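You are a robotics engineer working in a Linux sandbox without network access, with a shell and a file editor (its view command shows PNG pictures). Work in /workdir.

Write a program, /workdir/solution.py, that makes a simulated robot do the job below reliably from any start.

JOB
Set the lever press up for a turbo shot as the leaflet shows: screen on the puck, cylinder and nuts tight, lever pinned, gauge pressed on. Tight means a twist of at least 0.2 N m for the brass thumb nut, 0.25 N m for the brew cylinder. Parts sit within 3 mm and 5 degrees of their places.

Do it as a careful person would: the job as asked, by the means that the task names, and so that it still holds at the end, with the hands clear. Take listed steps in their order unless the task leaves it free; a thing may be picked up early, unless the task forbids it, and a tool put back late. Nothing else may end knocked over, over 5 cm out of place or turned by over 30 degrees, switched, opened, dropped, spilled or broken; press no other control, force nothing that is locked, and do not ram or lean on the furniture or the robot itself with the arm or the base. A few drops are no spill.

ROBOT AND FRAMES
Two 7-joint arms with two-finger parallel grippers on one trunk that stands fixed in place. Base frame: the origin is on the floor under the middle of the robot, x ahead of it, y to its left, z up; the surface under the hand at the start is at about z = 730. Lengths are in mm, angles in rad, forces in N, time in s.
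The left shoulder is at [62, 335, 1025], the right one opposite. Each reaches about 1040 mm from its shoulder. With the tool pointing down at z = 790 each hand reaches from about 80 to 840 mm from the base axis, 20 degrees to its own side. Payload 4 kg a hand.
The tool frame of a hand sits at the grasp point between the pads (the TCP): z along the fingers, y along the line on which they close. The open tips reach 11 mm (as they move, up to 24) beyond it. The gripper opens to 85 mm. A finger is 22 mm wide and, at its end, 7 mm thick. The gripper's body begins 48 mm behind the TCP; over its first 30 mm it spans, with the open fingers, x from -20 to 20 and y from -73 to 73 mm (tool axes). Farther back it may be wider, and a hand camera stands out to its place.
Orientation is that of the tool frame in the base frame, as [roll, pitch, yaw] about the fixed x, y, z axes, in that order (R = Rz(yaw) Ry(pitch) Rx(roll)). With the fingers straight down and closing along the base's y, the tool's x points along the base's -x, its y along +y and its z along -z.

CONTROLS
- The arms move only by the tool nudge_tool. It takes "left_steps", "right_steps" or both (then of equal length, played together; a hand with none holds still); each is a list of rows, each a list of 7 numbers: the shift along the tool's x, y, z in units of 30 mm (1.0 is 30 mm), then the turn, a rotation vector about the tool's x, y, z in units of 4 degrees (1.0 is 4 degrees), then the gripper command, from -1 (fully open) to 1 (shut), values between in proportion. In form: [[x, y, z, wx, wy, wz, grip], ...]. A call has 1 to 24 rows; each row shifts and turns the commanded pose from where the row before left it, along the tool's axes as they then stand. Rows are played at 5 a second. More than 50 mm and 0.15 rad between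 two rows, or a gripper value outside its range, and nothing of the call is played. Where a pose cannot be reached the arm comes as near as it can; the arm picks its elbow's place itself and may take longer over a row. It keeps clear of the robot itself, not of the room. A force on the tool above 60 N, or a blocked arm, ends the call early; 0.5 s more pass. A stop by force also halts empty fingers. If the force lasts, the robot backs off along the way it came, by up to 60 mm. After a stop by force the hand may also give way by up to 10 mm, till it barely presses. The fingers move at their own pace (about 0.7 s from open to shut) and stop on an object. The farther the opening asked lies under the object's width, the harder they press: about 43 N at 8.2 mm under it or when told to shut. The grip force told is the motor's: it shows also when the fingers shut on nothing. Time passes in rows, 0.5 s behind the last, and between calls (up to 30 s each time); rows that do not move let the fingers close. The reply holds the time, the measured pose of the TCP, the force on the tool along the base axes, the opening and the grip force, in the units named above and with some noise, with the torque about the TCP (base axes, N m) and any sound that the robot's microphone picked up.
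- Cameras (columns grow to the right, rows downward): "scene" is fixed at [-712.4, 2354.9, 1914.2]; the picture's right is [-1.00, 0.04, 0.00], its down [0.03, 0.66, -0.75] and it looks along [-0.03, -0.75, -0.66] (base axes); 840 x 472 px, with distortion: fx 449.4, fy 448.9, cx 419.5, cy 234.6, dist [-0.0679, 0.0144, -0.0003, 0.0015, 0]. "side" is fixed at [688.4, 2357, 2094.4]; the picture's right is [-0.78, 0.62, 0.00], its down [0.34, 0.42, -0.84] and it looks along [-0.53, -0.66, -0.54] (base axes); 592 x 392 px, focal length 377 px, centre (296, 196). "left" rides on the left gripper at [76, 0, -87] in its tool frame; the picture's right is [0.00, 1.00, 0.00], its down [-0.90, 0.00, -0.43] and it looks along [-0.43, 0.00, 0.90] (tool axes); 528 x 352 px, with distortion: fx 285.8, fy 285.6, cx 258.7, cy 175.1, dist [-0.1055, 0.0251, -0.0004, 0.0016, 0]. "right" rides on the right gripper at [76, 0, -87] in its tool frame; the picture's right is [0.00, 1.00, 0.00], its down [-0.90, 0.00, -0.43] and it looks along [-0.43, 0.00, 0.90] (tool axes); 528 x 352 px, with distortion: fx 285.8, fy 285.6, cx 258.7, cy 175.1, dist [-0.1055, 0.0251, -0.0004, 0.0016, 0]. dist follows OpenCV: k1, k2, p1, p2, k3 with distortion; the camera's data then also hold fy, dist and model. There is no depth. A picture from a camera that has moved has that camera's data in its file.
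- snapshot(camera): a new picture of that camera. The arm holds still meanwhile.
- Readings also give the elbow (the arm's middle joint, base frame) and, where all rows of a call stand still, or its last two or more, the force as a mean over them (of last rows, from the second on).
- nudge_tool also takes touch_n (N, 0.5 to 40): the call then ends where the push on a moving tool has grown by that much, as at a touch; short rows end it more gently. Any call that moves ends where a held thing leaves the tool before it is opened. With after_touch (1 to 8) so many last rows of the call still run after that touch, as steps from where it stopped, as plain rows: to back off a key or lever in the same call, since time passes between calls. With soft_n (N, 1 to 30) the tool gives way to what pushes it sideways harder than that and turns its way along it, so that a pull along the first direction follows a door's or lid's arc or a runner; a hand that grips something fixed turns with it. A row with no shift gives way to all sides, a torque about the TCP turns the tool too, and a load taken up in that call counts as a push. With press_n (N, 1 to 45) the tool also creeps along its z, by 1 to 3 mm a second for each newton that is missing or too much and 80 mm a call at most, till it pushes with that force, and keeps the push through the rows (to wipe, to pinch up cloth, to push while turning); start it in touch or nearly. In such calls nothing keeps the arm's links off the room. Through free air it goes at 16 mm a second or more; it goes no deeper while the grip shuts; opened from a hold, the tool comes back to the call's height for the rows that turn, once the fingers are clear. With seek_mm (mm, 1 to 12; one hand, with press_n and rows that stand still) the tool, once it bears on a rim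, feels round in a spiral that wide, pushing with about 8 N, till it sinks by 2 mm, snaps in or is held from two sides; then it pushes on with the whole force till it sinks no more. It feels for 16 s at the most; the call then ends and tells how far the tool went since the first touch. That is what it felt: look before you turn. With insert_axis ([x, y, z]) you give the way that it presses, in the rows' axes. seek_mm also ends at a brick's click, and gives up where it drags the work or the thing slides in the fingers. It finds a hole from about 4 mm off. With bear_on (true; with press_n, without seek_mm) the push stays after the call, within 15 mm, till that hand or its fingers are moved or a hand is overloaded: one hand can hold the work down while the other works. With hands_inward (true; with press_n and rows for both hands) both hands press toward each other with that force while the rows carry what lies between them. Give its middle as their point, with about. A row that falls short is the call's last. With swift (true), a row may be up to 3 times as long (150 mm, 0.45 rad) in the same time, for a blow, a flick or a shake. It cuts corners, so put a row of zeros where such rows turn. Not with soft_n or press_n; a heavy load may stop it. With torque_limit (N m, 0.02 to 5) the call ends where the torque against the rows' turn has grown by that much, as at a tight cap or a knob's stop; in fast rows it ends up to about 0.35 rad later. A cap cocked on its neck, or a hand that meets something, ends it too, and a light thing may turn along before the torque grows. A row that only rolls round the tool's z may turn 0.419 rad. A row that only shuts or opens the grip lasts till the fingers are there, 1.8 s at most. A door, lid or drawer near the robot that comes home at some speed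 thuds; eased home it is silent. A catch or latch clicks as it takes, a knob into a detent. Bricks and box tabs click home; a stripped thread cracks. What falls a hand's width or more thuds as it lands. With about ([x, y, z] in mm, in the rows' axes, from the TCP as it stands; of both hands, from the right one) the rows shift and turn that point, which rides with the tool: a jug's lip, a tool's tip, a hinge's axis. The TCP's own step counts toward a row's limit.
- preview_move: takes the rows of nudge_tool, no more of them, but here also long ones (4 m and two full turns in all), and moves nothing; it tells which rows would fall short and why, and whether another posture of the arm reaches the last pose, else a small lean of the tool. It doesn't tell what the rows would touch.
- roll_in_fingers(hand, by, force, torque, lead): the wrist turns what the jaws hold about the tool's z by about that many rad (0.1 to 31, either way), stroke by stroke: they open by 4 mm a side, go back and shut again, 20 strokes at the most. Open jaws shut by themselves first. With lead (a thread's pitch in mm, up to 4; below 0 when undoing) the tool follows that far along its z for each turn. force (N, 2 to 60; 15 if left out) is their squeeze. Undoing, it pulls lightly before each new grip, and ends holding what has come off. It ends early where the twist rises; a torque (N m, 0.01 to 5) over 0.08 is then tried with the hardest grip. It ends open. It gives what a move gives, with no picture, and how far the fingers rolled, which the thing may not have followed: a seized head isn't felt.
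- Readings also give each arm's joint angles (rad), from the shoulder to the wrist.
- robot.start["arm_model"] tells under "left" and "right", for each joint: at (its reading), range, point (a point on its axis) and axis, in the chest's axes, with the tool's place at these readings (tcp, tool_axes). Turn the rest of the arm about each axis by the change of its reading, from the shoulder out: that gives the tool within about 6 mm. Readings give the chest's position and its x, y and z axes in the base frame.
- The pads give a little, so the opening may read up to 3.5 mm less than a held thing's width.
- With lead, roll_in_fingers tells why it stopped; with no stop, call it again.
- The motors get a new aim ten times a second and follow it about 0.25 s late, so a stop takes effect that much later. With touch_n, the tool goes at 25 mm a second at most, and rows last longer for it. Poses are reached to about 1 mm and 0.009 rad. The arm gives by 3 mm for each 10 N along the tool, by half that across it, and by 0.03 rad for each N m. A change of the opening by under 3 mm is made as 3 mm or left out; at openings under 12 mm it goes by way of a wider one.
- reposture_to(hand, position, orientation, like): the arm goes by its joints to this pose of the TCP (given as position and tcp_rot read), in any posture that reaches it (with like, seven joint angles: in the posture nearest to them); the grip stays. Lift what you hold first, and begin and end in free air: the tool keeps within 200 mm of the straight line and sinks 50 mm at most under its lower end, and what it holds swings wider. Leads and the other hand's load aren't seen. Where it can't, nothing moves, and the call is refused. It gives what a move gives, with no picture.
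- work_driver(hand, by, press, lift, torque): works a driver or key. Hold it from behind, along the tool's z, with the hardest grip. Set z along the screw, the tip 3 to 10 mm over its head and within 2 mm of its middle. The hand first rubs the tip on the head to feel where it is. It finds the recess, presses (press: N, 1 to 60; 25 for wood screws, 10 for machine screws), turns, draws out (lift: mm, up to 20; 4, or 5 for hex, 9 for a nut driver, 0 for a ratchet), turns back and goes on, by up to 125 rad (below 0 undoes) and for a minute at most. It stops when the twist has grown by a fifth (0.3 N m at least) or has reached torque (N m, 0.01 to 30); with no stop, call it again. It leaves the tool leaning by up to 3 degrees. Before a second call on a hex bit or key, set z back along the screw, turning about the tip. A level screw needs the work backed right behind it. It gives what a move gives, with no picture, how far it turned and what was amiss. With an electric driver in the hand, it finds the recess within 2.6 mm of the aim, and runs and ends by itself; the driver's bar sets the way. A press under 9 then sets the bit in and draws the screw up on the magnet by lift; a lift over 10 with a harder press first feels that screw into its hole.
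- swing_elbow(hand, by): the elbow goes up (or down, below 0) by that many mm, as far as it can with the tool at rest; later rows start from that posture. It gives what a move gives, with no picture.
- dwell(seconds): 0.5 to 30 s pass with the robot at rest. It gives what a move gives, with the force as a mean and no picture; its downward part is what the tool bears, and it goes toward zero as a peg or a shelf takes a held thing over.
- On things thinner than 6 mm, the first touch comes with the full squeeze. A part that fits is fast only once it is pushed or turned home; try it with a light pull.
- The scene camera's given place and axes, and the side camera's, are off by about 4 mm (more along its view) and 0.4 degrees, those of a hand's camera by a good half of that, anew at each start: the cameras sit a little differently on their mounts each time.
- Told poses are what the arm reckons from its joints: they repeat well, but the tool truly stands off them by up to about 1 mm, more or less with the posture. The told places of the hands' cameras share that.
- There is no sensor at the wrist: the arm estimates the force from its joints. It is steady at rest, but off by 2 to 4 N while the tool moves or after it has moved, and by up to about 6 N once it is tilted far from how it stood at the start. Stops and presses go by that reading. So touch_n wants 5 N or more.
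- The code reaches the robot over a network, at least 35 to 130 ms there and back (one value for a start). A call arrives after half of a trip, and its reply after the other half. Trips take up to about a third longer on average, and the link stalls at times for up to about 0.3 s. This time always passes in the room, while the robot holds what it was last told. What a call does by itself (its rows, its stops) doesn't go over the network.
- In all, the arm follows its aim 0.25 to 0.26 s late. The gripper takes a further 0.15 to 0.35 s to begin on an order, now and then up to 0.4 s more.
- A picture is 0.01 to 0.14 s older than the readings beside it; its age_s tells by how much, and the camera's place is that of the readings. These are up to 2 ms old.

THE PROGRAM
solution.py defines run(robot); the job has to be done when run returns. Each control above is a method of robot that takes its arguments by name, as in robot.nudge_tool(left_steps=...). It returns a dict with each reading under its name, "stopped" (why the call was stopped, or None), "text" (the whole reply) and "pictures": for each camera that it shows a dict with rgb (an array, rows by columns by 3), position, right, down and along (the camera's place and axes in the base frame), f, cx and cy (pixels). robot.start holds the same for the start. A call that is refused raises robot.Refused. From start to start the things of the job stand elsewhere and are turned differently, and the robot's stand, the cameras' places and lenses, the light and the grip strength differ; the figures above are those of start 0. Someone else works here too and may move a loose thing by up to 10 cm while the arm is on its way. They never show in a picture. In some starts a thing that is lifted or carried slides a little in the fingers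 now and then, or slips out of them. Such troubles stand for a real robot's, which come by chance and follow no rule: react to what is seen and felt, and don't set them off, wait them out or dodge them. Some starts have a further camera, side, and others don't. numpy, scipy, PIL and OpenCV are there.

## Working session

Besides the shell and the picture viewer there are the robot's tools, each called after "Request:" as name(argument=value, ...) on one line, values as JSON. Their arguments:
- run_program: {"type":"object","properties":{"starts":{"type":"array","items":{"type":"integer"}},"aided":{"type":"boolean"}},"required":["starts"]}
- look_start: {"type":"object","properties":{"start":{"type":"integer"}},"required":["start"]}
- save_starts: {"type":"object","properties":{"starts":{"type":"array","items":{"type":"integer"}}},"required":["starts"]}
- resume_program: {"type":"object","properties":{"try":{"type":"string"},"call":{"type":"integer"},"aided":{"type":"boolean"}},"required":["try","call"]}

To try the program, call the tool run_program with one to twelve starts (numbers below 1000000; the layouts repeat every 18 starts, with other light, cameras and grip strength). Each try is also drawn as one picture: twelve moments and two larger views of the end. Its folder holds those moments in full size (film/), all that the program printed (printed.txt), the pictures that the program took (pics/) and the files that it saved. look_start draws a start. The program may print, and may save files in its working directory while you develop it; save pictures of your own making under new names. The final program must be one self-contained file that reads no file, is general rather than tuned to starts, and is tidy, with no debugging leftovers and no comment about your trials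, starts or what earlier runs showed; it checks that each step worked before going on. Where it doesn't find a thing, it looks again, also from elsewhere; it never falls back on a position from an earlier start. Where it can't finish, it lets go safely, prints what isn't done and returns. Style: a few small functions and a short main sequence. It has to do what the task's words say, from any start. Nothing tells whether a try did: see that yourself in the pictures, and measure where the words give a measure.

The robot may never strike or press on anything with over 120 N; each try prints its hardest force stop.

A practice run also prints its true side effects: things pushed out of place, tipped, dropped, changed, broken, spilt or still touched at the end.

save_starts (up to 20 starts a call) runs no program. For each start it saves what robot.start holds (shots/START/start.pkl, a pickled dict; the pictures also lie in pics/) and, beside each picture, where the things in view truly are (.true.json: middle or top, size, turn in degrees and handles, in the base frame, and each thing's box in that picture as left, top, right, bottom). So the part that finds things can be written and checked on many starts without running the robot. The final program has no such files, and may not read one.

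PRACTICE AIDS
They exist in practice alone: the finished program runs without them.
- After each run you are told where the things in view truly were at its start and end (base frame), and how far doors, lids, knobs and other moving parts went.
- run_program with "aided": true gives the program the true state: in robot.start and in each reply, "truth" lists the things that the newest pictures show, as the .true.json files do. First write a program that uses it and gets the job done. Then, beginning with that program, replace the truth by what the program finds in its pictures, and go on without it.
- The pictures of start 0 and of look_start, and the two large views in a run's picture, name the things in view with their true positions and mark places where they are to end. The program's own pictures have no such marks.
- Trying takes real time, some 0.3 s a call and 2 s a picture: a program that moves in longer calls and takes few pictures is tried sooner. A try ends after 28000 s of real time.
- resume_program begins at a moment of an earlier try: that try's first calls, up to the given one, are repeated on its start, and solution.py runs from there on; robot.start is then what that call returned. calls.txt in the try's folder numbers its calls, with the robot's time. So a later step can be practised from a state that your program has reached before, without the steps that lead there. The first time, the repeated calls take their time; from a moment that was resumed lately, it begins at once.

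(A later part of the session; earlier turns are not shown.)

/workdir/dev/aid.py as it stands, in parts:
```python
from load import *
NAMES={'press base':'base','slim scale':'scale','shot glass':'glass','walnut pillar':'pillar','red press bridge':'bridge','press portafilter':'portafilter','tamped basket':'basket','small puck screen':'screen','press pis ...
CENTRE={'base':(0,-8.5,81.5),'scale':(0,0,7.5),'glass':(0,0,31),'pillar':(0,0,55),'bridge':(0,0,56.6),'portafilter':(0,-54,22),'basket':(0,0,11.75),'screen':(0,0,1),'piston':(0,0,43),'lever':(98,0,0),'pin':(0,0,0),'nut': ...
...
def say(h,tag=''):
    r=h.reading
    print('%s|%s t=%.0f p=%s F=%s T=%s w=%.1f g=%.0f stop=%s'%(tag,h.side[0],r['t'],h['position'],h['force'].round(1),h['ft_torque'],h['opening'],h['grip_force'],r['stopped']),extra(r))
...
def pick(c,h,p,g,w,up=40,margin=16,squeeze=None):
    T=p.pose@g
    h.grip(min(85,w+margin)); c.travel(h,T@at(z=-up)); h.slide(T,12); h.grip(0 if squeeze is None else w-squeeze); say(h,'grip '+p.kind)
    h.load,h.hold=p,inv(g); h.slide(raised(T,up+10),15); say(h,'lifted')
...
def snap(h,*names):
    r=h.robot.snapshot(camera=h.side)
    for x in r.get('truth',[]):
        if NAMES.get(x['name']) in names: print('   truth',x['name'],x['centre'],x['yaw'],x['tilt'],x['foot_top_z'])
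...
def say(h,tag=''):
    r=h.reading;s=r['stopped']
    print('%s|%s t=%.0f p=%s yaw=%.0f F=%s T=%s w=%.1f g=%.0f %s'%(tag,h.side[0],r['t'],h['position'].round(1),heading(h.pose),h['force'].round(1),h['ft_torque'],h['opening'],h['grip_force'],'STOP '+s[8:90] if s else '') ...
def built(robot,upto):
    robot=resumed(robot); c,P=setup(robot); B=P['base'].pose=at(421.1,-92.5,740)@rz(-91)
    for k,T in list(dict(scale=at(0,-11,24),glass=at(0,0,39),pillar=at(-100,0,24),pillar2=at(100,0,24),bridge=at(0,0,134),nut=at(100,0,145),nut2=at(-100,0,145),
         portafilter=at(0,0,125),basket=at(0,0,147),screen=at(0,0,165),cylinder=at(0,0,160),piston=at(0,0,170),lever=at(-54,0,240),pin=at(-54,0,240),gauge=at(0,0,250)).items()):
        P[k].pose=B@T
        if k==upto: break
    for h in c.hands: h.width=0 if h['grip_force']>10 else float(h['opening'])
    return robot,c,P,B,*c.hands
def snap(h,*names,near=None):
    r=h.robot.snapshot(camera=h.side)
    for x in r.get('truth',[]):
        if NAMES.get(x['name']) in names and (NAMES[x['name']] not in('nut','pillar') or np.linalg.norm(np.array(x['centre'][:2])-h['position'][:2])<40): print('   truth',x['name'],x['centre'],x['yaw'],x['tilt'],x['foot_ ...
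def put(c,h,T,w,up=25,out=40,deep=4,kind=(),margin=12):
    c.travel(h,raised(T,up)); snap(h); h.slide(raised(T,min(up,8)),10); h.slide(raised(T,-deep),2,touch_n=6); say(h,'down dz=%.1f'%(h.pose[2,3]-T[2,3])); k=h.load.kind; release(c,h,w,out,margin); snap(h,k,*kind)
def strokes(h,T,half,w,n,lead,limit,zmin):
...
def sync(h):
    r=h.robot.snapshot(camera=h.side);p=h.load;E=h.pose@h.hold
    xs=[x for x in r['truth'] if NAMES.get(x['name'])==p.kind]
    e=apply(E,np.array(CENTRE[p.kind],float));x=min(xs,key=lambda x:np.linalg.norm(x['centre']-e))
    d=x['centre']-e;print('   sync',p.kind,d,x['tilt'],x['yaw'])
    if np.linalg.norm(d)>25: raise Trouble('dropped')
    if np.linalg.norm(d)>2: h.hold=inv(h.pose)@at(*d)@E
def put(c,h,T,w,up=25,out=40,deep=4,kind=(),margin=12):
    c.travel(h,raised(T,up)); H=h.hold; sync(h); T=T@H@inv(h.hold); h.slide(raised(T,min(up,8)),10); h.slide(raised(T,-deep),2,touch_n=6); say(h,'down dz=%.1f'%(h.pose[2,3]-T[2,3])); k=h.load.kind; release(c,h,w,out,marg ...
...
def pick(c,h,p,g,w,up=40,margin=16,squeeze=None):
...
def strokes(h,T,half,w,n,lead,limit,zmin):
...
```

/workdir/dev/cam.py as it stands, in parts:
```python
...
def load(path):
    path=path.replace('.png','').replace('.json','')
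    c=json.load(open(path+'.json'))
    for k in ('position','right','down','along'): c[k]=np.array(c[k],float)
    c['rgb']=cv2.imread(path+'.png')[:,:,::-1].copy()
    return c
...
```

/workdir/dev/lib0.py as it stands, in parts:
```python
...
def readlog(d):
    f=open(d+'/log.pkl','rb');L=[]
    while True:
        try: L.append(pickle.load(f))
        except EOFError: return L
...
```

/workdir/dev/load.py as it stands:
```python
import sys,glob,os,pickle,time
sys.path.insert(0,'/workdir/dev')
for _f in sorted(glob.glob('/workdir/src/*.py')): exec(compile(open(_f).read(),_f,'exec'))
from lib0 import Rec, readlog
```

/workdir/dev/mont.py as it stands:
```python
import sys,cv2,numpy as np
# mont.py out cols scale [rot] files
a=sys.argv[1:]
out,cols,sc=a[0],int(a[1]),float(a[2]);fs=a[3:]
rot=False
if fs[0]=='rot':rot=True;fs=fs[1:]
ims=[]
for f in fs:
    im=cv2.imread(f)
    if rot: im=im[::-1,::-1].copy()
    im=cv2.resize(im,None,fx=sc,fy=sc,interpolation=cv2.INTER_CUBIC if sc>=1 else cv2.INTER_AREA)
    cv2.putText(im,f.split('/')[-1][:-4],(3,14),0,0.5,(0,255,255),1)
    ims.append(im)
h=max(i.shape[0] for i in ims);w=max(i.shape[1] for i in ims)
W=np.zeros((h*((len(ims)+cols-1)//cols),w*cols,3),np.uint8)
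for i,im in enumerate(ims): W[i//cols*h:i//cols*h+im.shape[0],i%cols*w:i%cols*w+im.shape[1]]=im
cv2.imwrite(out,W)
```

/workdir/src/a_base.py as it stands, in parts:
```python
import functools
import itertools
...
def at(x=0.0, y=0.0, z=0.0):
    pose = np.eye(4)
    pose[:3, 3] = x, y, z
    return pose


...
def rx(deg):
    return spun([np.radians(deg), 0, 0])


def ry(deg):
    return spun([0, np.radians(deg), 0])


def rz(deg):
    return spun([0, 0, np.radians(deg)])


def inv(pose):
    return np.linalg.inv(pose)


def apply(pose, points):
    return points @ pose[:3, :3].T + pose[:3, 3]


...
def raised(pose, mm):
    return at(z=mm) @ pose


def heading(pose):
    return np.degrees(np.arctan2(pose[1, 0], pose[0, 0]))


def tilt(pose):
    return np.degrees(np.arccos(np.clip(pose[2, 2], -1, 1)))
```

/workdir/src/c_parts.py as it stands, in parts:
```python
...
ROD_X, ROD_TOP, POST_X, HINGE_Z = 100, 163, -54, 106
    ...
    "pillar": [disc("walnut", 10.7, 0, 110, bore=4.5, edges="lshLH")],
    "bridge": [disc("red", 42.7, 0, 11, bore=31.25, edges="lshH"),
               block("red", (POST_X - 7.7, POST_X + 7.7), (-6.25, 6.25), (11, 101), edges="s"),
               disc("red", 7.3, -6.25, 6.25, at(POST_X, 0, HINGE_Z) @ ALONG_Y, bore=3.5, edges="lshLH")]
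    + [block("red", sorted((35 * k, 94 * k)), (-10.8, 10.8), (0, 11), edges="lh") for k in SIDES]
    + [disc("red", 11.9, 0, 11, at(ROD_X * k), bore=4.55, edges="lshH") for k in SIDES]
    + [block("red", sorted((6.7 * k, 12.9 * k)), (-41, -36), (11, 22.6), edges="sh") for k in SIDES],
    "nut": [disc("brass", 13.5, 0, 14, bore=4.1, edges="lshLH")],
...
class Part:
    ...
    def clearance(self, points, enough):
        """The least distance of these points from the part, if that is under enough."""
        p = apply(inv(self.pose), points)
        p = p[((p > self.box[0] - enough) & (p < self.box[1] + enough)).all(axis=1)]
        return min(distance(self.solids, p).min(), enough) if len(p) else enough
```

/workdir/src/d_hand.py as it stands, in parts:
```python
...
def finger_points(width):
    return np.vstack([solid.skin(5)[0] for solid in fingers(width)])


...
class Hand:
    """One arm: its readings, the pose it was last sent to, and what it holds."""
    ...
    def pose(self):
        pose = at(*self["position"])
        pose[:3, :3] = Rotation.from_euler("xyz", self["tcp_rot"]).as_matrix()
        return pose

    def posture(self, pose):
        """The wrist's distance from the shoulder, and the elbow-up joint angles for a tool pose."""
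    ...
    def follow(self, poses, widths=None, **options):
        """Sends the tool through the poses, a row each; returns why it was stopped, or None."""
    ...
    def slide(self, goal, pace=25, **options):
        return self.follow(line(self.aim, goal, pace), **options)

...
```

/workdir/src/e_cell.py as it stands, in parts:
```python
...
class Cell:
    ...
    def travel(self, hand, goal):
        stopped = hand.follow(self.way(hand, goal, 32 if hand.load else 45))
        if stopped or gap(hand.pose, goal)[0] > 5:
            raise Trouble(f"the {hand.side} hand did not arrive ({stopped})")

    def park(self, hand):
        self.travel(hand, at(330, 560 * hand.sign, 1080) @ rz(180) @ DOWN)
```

```bash
cd /workdir; cat runs/016_start71/printed.txt | cut -c1-200 | head -50; python3 dev/mont.py v/a.png 4 0.75 $(ls runs/016_start71/pics/*right.png)
```

```text
grip portafilter|r t=129 p=[ 321.6 -264.9  782.5] yaw=-1 F=[ 0.7 -0.6  0.9] T=[ 0.12 -0.03  0.14] w=21.1 g=40  
lifted|r t=131 p=[ 321.4 -265.   833.3] yaw=-1 F=[-1.   0.  -3.1] T=[ 0.03  0.04 -0.04] w=21.1 g=39  
   truth press portafilter [334.0, -265.0, 813.0] -91.0 0 [790.0, 835.0]
   sync portafilter [-0.5  -0.35  0.22] 0 -91.0
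down dz=-2.8|r t=138 p=[352.8 -91.6 906.1] yaw=-1 F=[ 0.  -0.1 -1. ] T=[-0.04  0.14 -0.07] w=21.1 g=40 STOP in row 8 (right hand): the force on the tool changed by as much as was asked; the  
open|r t=139 p=[352.8 -91.7 905.5] yaw=-1 F=[ 0.1 -0.7  1.1] T=[ 0.1   0.08 -0.06] w=32.6 g=0  
   truth press portafilter [366.0, -92.0, 885.0] -91.0 1 [862.0, 909.0]
grip basket|r t=148 p=[ 290.8 -359.5  778.5] yaw=-1 F=[-0.1 -0.2  0.7] T=[ 0.03  0.17 -0.06] w=59.2 g=40  
lifted|r t=149 p=[ 290.  -359.3  828.3] yaw=-1 F=[ 1.  -0.6 -0.6] T=[ 0.01  0.19 -0.22] w=59.2 g=39  
   truth tamped basket [290.0, -359.0, 801.0] -91.0 0 [790.0, 813.0]
Traceback (most recent call last):
  File "solution.py", line 11, in run
    put(c,h,B@at(0,0,zp+44-19)@inv(h.hold),59.4,up=35,deep=8,margin=8)
    ~~~^^^^^^^^^^^^^^^^^^^^^^^^^^^^^^^^^^^^^^^^^^^^^^^^^^^^^^^^^^^^^^^
  File "/workdir/dev/aid.py", line 85, in put
    c.travel(h,raised(T,up)); H=h.hold; sync(h); T=T@H@inv(h.hold); h.slide(raised(T,min(up,8)),10); h.slide(raised(T,-deep),2,touch_n=6); say(h,'down dz=%.1f'%(h.pose[2,3]-T[2,3])); k=h.load.kind; re
    ~~~~~~~~^^^^^^^^^^^^^^^^
  File "/workdir/src/e_cell.py", line 65, in travel
    stopped = hand.follow(self.way(hand, goal, 32 if hand.load else 45))
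                          ~~~~~~~~^^^^^^^^^^^^^^^^^^^^^^^^^^^^^^^^^^^^^
  File "/workdir/src/e_cell.py", line 62, in way
    raise Trouble(f"the {hand.side} hand finds no free way")
load.Trouble: the right hand finds no free way
```

View /workdir/v/a.png

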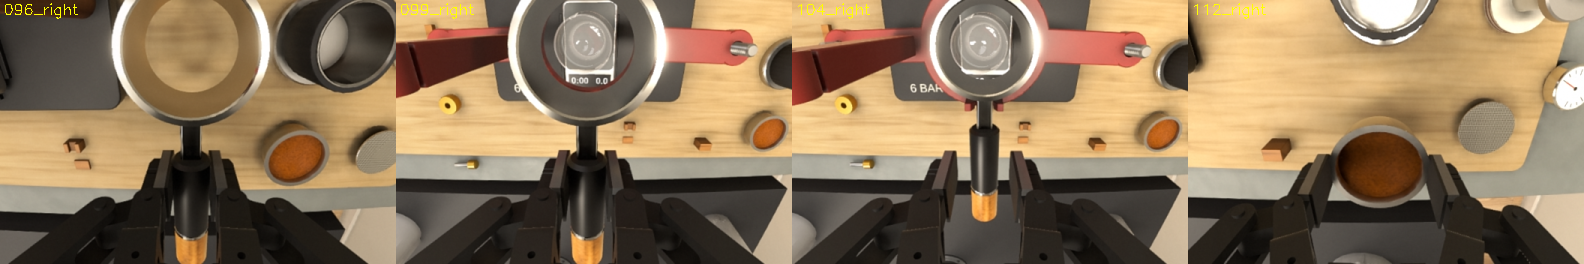

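```bash
cd /workdir; sed -i 's/disc("red", 42.7, 0, 11,/disc("red", 42.7, 0, 12,/; s/(-6.25, 6.25), (11, 101)/(-6.25, 6.25), (12, 101)/; s/(-10.8, 10.8), (0, 11)/(-10.8, 10.8), (0, 12)/; s/disc("red", 11.9, 0, 11,/disc("red", 11.9, 0, 12,/; s/(-41, -36), (11, 22.6)/(-41, -36), (12, 22.6)/' src/c_parts.py
cat > src/f_grasps.py <<'EOF'


# ---------------------------------------------------------------- choosing a hand and a grasp

Grasp = collections.namedtuple("Grasp", "pose width opening cost")
Plan = collections.namedtuple("Plan", "cost hand grasp taken placed")

SPINS = [rz(angle) for angle in range(0, 360, 15)]
ALIKE = {"pillar": SPINS + [at(z=110) @ rx(180) @ spin for spin in SPINS],
         "nut": SPINS + [at(z=14) @ rx(180) @ spin for spin in SPINS],
         "screen": SPINS + [at(z=2) @ rx(180) @ spin for spin in SPINS],
         "glass": SPINS, "basket": SPINS, "cylinder": SPINS, "piston": SPINS,
         "pin": [ry(angle) for angle in range(0, 360, 15)], "lever": [at(), rx(180)]}


def grasps(point, depth, width, turns=(0,), leans=(0,), spare=14, cost=0.0):
    """Grasps with the fingertips some way past a point, leaning about the line on which they close."""
    return [Grasp(at(*point) @ rz(turn) @ ry(lean) @ DOWN @ at(z=depth - tip(width)),
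                  width, min(width + spare, 85), cost + abs(lean) / 60)
            for turn in turns for lean in leans]


LEANS, ACROSS = (0, 15, -15, 30, -30), (90, -90)
GRASPS = {
    "scale": grasps((0, 0, 12), 8, 58, ACROSS, LEANS),
    "glass": grasps((0, 0, 40), 18, 53, leans=LEANS),
    "pillar": grasps((0, 0, 96), 18, 21, leans=LEANS, spare=16),
    "bridge": grasps((POST_X, 0, 98), 18, 16, ACROSS, LEANS, spare=16),
    "nut": grasps((0, 0, 7), 5, 27.5),
    "portafilter": grasps((0, -68, 31), 16, 21, ACROSS, LEANS),
    "basket": grasps((0, 0, 22), 9, 59.3, spare=12),
    "screen": grasps((0, 0, 1), 4, 49, spare=12),
    "cylinder": grasps((0, 0, 48), 16, 57.4, spare=12),
    "piston": grasps((0, 0, 76), 15, 10, spare=16),
    "lever": grasps((90, 0, 0), 9, 22, (0, 180), LEANS),
    "pin": grasps((0, -18, 0), 6, 15.6, ACROSS, (0,)),
    "gauge": grasps((0, 0, 16), 9, 39, range(0, 360, 15)),
}


def awkwardness(hand, poses):
    """How hard a run of tool poses is on the arm, or None if it cannot do them."""
    if max(tilt(pose @ DOWN) for pose in poses) > 100:
        return None
    ease = min(map(hand.ease, poses))
    rolls = np.array([hand.posture(pose)[1][6] for pose in poses])
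    if ease < 0 or np.abs(np.diff(rolls)).max() > 2:
        return None
    return 2 * max(1 - ease, 0) + 0.15 * abs(rolls.mean()) + tilt(poses[0] @ DOWN) / 90


def best_pose(cell, hand, part, grasp, choices, limit, **room):
    """Of several runs of poses for a part, the one that suits this hand and grasp best, with its cost."""
    runs = [[pose @ grasp.pose for pose in poses] for poses in choices]
    runs = [[*poses, poses[0] @ at(z=-30)] for poses in runs]
    rated = [(awkwardness(hand, poses), i) for i, poses in enumerate(runs)]
    best = limit, None
    for cost, i in sorted(pair for pair in rated if pair[0] is not None):
        if cost >= best[0]:
            break
        floor = TABLE_Z + 0.5
        clear = cell.clearance(hand, runs[i], grasp.opening, ignore=[part], enough=8, **room)
        if clear > 0.5 and cost + (8 - clear) / 3 < best[0]:
            best = cost + (8 - clear) / 3, choices[i][0]
    return best


def choose(cell, part, places, hands=None, styles=None):
    """The best way to take a part and bring it through its places, of which the last-reached comes first."""
    alike = ALIKE.get(part.kind, [at()])
    best = Plan(np.inf, None, None, None, None)
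    for grasp in sorted(styles or GRASPS[part.kind], key=lambda grasp: grasp.cost):
        for hand in hands or cell.hands:
            cost = grasp.cost
            extra, taken = best_pose(cell, hand, part, grasp, [[part.pose @ s] for s in alike], best.cost - cost)
            if taken is not None:
                choices = [[place @ s for place in places] for s in alike]
                more, placed = best_pose(cell, hand, part, grasp, choices, best.cost - cost - extra)
                if placed is not None:
                    best = Plan(cost + extra + more, hand, grasp, taken, placed)
    return best if best.hand else None
EOF
sed -i 's/^import functools/import collections\nimport functools/' src/a_base.py
cat >> dev/aid.py <<'EOF'
def fetch(c,p,places,hands=None,styles=None,up=40):
    t=time.time();pl=choose(c,p,places,hands,styles);h=pl.hand;g=pl.grasp
    print('plan',p.kind,h.side,'%.2f'%pl.cost,'%.1fs'%(time.time()-t),heading(inv(places[0])@pl.placed@g.pose@DOWN))
    p.pose=pl.taken
    pick(c,h,p,g.pose,g.width,up,g.opening-g.width)
    return h,pl.placed@g.pose
EOF
cat > solution.py <<'EOF'
import sys; sys.path.insert(0,'/workdir/dev')
from aid import *
def run(robot):
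    robot,c,P,B,L,R=built(robot,'bridge');c.park(L)
    h,T=fetch(c,P['portafilter'],[B@at(0,0,123)],[R]);put(c,h,T,21,up=35,deep=8)
    zp=123
    h,T=fetch(c,P['basket'],[B@at(0,0,zp+44-12)],[R]);put(c,h,T,59.4,up=25,deep=8,margin=8)
    P['basket'].pose=B@at(0,0,zp+22)
    h,T=fetch(c,P['screen'],[B@at(0,0,zp+44+7)],[R]);snap(h,'screen');put(c,h,T,49,up=25,deep=8,margin=8,kind=['basket'])
    P['screen'].pose=B@at(0,0,zp+40)
    h,T=fetch(c,P['cylinder'],[B@at(0,0,zp+36)@rz(a) for a in (0,-30,30)],[R],up=50)
    T=raised(T,10);c.travel(h,raised(T,15));sync(h);h.slide(raised(T,3),5)
    h.follow([h.aim]*3,press_n=6,seek_mm=3); say(h,'seek'); snap(h,'cylinder')
    T[:3,3]=h.pose[:3,3]
    strokes(h,T,32,58,3,2,.3,8); snap(h,'cylinder','portafilter')
EOF
```

```text
(no output)
```

Request:
resume_program(try="014_start71", call=67, aided=true)

```text
start 71: the program crashed; ended at 142 s after 14 calls; force stops 0; side effects: none; picture: runs/017_start71/film.png
truly, at the start (base frame, mm): press base middle [413.0, -92.0, 822.0], turned -91.0 degrees; slim scale middle [276.0, -29.0, 747.0], turned -30.0 degrees; shot glass middle [335.0, 234.0, 771.0], turned -43.0 degrees; walnut pillar middle [524.0, 281.0, 795.0], turned -91.0 degrees; walnut pillar middle [523.0, 219.0, 795.0], turned -91.0 degrees; red press bridge middle [432.0, 188.0, 805.0], turned -91.0 degrees; press portafilter middle [335.0, -265.0, 762.0], turned -91.0 degrees; tamped basket middle [290.0, -359.0, 752.0], turned -91.0 degrees; small puck screen middle [288.0, -451.0, 753.0], turned -91.0 degrees; press piston middle [388.0, -459.0, 783.0], turned -91.0 degrees; press lever middle [518.0, -308.0, 759.0], turned -91.0 degrees; hinge pin middle [226.0, 126.0,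 738.0], turned -179.0 degrees; brass thumb nut middle [338.0, 114.0, 747.0], turned -30.0 degrees; brass thumb nut middle [557.0, -7.0, 747.0], turned -170.0 degrees; brew cylinder middle [390.0, -363.0, 768.0], turned -91.0 degrees; pressure gauge middle [324.0, -522.0, 742.0], turned -157.0 degrees
truly, at the end (base frame, mm): press base middle [413.0, -92.0, 822.0], turned -91.0 degrees; slim scale middle [410.0, -93.0, 775.0], turned -91.0 degrees; shot glass middle [418.0, -90.0, 814.0], turned -44.0 degrees; walnut pillar middle [423.0, 8.0, 819.0], turned -91.0 degrees; walnut pillar middle [418.0, -192.0, 819.0], turned -91.0 degrees; red press bridge middle [420.0, -93.0, 931.0], turned -91.0 degrees; press portafilter middle [367.0, -91.0, 886.0], turned -91.0 degrees; tamped basket middle [290.0, -359.0, 752.0], turned -91.0 degrees; small puck screen middle [288.0, -451.0, 753.0], turned -91.0 degrees; press piston middle [388.0, -459.0, 783.0], turned -91.0 degrees; press lever middle [518.0, -308.0, 759.0], turned -91.0 degrees; hinge pin middle [226.0, 126.0, 738.0], turned -179.0 degrees; brass thumb nut middle [338.0, 114.0, 747.0], turned -30.0 degrees; brass thumb nut middle [557.0, -7.0, 747.0], turned -170.0 degrees; brew cylinder middle [390.0, -363.0, 768.0], turned -91.0 degrees; pressure gauge middle [324.0, -522.0, 742.0], turned -157.0 degrees
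plan portafilter right 0.68 0.0s -90.0
grip portafilter|r t=130 p=[ 323.  -264.9  778.5] yaw=-1 F=[ 0.8 -0.7  0.3] T=[0.26 0.09 0.12] w=21.1 g=40  
lifted|r t=131 p=[ 323.3 -265.1  829. ] yaw=-1 F=[-0.3 -0.2 -3.5] T=[ 0.25  0.17 -0.05] w=21.1 g=40  
   sync portafilter [ 0.09 -0.29 -0.12] 0 -91.0
down dz=0.8|r t=138 p=[354.9 -91.2 902.5] yaw=-1 F=[-0.1 -1.4 -0.5] T=[ 0.23  0.27 -0.1 ] w=21.1 g=40 STOP in row 7 (right hand): the force on the tool changed by as much as was asked; the  
open|r t=140 p=[354.7 -91.2 902.6] yaw=-1 F=[ 0.  -0.9  1. ] T=[ 0.2   0.14 -0.05] w=32.6 g=0  
   truth press portafilter [367.0, -91.0, 886.0] -91.0 0 [863.0, 908.0]
Traceback (most recent call last):
  File "solution.py", line 7, in run
    h,T=fetch(c,P['basket'],[B@at(0,0,zp+44-12)],[R]);put(c,h,T,59.4,up=25,deep=8,margin=8)
        ~~~~~^^^^^^^^^^^^^^^^^^^^^^^^^^^^^^^^^^^^^^^^
  File "/workdir/dev/aid.py", line 115, in fetch
    t=time.time();pl=choose(c,p,places,hands,styles);h=pl.hand;g=pl.grasp
                                                       ^^^^^^^
AttributeError: 'NoneType' object has no attribute 'hand'
```

```bash
cd /workdir; cat runs/017_start71/printed.txt | cut -c1-200 | grep -v '^lifted\|^open' | head -22; python3 dev/mont.py v/a.png 4 0.75 $(ls runs/017_start71/pics/*right.png)
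```

```text
plan portafilter right 0.68 0.0s -90.0
grip portafilter|r t=130 p=[ 323.  -264.9  778.5] yaw=-1 F=[ 0.8 -0.7  0.3] T=[0.26 0.09 0.12] w=21.1 g=40  
   sync portafilter [ 0.09 -0.29 -0.12] 0 -91.0
down dz=0.8|r t=138 p=[354.9 -91.2 902.5] yaw=-1 F=[-0.1 -1.4 -0.5] T=[ 0.23  0.27 -0.1 ] w=21.1 g=40 STOP in row 7 (right hand): the force on the tool changed by as much as was asked; the  
   truth press portafilter [367.0, -91.0, 886.0] -91.0 0 [863.0, 908.0]
Traceback (most recent call last):
  File "solution.py", line 7, in run
    h,T=fetch(c,P['basket'],[B@at(0,0,zp+44-12)],[R]);put(c,h,T,59.4,up=25,deep=8,margin=8)
        ~~~~~^^^^^^^^^^^^^^^^^^^^^^^^^^^^^^^^^^^^^^^^
  File "/workdir/dev/aid.py", line 115, in fetch
    t=time.time();pl=choose(c,p,places,hands,styles);h=pl.hand;g=pl.grasp
                                                       ^^^^^^^
AttributeError: 'NoneType' object has no attribute 'hand'
```

View /workdir/v/a.png

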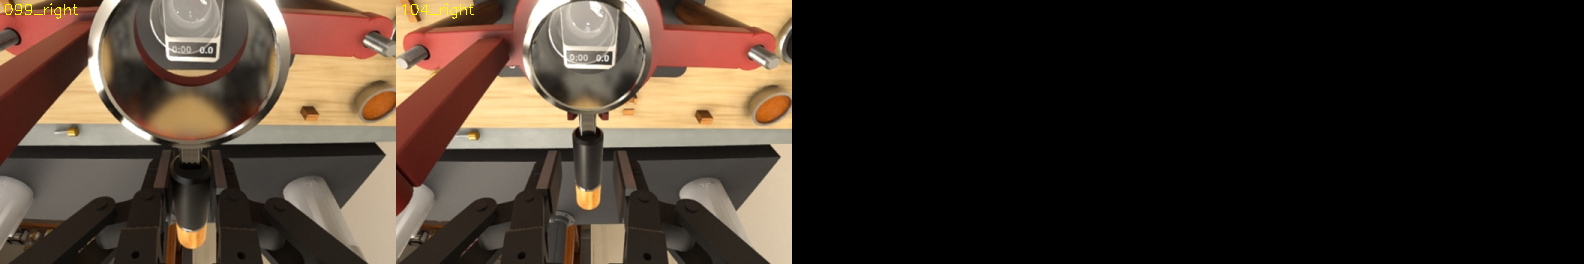

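```bash
cd /workdir; cat > /tmp/t.py <<'EOF'
import sys; sys.path.insert(0,'/workdir/dev')
from aid import *
import os; os.chdir('/tmp')
class F: 
    Refused=Exception
    start=[r for n,k,r in readlog('/workdir/runs/017_start71') if n=='nudge_tool'][-1]
robot,c,P,B,L,R=built(F,'bridge');P['portafilter'].pose=B@at(0,0,123.8)
g=GRASPS['basket'][0]
print(best_pose(c,R,P['basket'],g,[[P['basket'].pose@s] for s in SPINS],9)[0])
for s in SPINS[::2]:
    T=B@at(0,0,155)@s@g.pose
    pts=apply(T,np.vstack([finger_points(71),WRIST_POINTS]))
    print(round(heading(s)),awkwardness(R,[T,T@at(z=-30)]),c.clearance(R,[T],g.opening),[(k,round(p.clearance(pts,25),1)) for k,p in P.items() if p.clearance(pts,25)<25])
EOF
python3 /tmp/t.py
```

```text
9
0 0.14579277926859252 7.0050492357955125 [('bridge', np.float64(14.6)), ('portafilter', np.float64(7.0))]
30 0.22433259560833738 7.005049235795545 [('bridge', np.float64(14.6)), ('portafilter', np.float64(7.0))]
60 0.30287241194808223 -1.1581894564474524 [('bridge', np.float64(-1.2)), ('portafilter', np.float64(7.0))]
90 0.7524047296599116 -3.8125 [('bridge', np.float64(-3.8)), ('portafilter', np.float64(7.0))]
120 None -1.1581894564474453 [('bridge', np.float64(-1.2)), ('portafilter', np.float64(7.0))]
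150 1.3769444766422365 7.005049235795517 [('bridge', np.float64(14.6)), ('portafilter', np.float64(7.0))]
180 0.3254461377426241 7.0050492357955125 [('bridge', np.float64(14.6)), ('portafilter', np.float64(7.0))]
-150 0.24690632140287921 7.005049235795545 [('bridge', np.float64(14.6)), ('portafilter', np.float64(7.0))]
-120 0.1683665050631345 -1.1581894564474453 [('bridge', np.float64(-1.2)), ('portafilter', np.float64(7.0))]
-90 0.0898266887233896 -3.812500000000057 [('bridge', np.float64(-3.8)), ('portafilter', np.float64(7.0))]
-60 0.011286872383644755 -1.1581894564474453 [('bridge', np.float64(-1.2)), ('portafilter', np.float64(7.0))]
-30 0.06725296292884765 7.005049235795525 [('bridge', np.float64(14.6)), ('portafilter', np.float64(7.0))]
```

```bash
cd /workdir; cat > /tmp/t.py <<'EOF'
import sys; sys.path.insert(0,'/workdir/dev')
from aid import *
import os; os.chdir('/tmp')
class F: 
    Refused=Exception
    start=pickle.load(open('/workdir/shots/35/start.pkl','rb'))
R=Hand(F,'right');print(R.links,R.shoulder)
for n,k,r in readlog('/workdir/runs/016_start71')[-9:]:
    if n=='nudge_tool': R.reading=r; print(r['right_position'],R['joint angles'],R.posture(R.pose),r['right_elbow'])
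EOF
python3 /tmp/t.py
```

```text
[420.79 314.41 309.5 ] [  60.  -330.1 1024.8]
[353.2, -91.4, 946.1] [ 0.3   0.32 -0.49  1.87  0.18  1.   -0.88] (np.float64(442.2835084569266), array([ 0.68,  0.28,  0.  ,  1.88,  0.  ,  0.98, -0.7 ])) [185.9, -297.0, 1425.0]
[353.2, -91.2, 945.9] [ 0.3   0.32 -0.49  1.87  0.18  1.   -0.88] (np.float64(442.6591925915149), array([ 0.69,  0.28,  0.  ,  1.88,  0.  ,  0.98, -0.7 ])) [185.9, -297.0, 1425.0]
[289.3, -359.1, 818.3] [-0.23  0.32 -0.11  2.5   0.1   0.33  0.  ] (np.float64(253.65078574538697), array([-0.13,  0.31,  0.  ,  2.5 , -0.  ,  0.33,  0.12])) [186.0, -364.9, 1424.9]
[291.3, -359.3, 778.4] [-0.27  0.48 -0.19  2.53  0.61  0.17 -0.52] (np.float64(242.47375714186205), array([-0.12,  0.47,  0.  ,  2.53,  0.06,  0.14,  0.04])) [246.8, -387.0, 1396.9]
[290.8, -359.5, 778.5] [-0.28  0.48 -0.2   2.53  0.61  0.16 -0.51] (np.float64(241.34070138671316), array([-0.12,  0.47,  0.  ,  2.54,  0.01,  0.13,  0.1 ])) [245.9, -390.1, 1398.1]
[290.0, -359.3, 828.3] [-0.54  0.33 -0.5   2.47  0.4   0.41 -0.32] (np.float64(258.14605936231237), array([-0.12,  0.28,  0.  ,  2.48,  0.  ,  0.38,  0.1 ])) [169.0, -402.8, 1425.0]
```

```bash
cd /workdir; ls; ls src dev runs; wc -l src/*.py dev/*.py
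```

```text
dev
pics
runs
shots
solution.py
src
start0
v
dev:
__pycache__
aid.py
an1.py
an2.py
an3.py
an4.py
an5.py
arm0.py
bundle.py
cam.py
camstats.py
geo.py
lib0.py
load.py
m2.pkl
models0.py
mont.py
truth_table.py

runs:
002_start0
003_start0
004_start2
005_start2
006_start2
007_start2
009_start35
010_start35
011_start35
012_start35
013_start35
014_start71
015_start71
016_start71
017_start71

src:
__pycache__
a_base.py
b_solid.py
c_parts.py
d_hand.py
e_cell.py
f_grasps.py
   73 src/a_base.py
  114 src/b_solid.py
   56 src/c_parts.py
  136 src/d_hand.py
   70 src/e_cell.py
   81 src/f_grasps.py
  119 dev/aid.py
   17 dev/an1.py
    9 dev/an2.py
   12 dev/an3.py
   22 dev/an4.py
   19 dev/an5.py
   54 dev/arm0.py
  104 dev/bundle.py
   24 dev/cam.py
    8 dev/camstats.py
   52 dev/geo.py
   53 dev/lib0.py
    4 dev/load.py
   38 dev/models0.py
   17 dev/mont.py
   10 dev/truth_table.py
 1092 total
```

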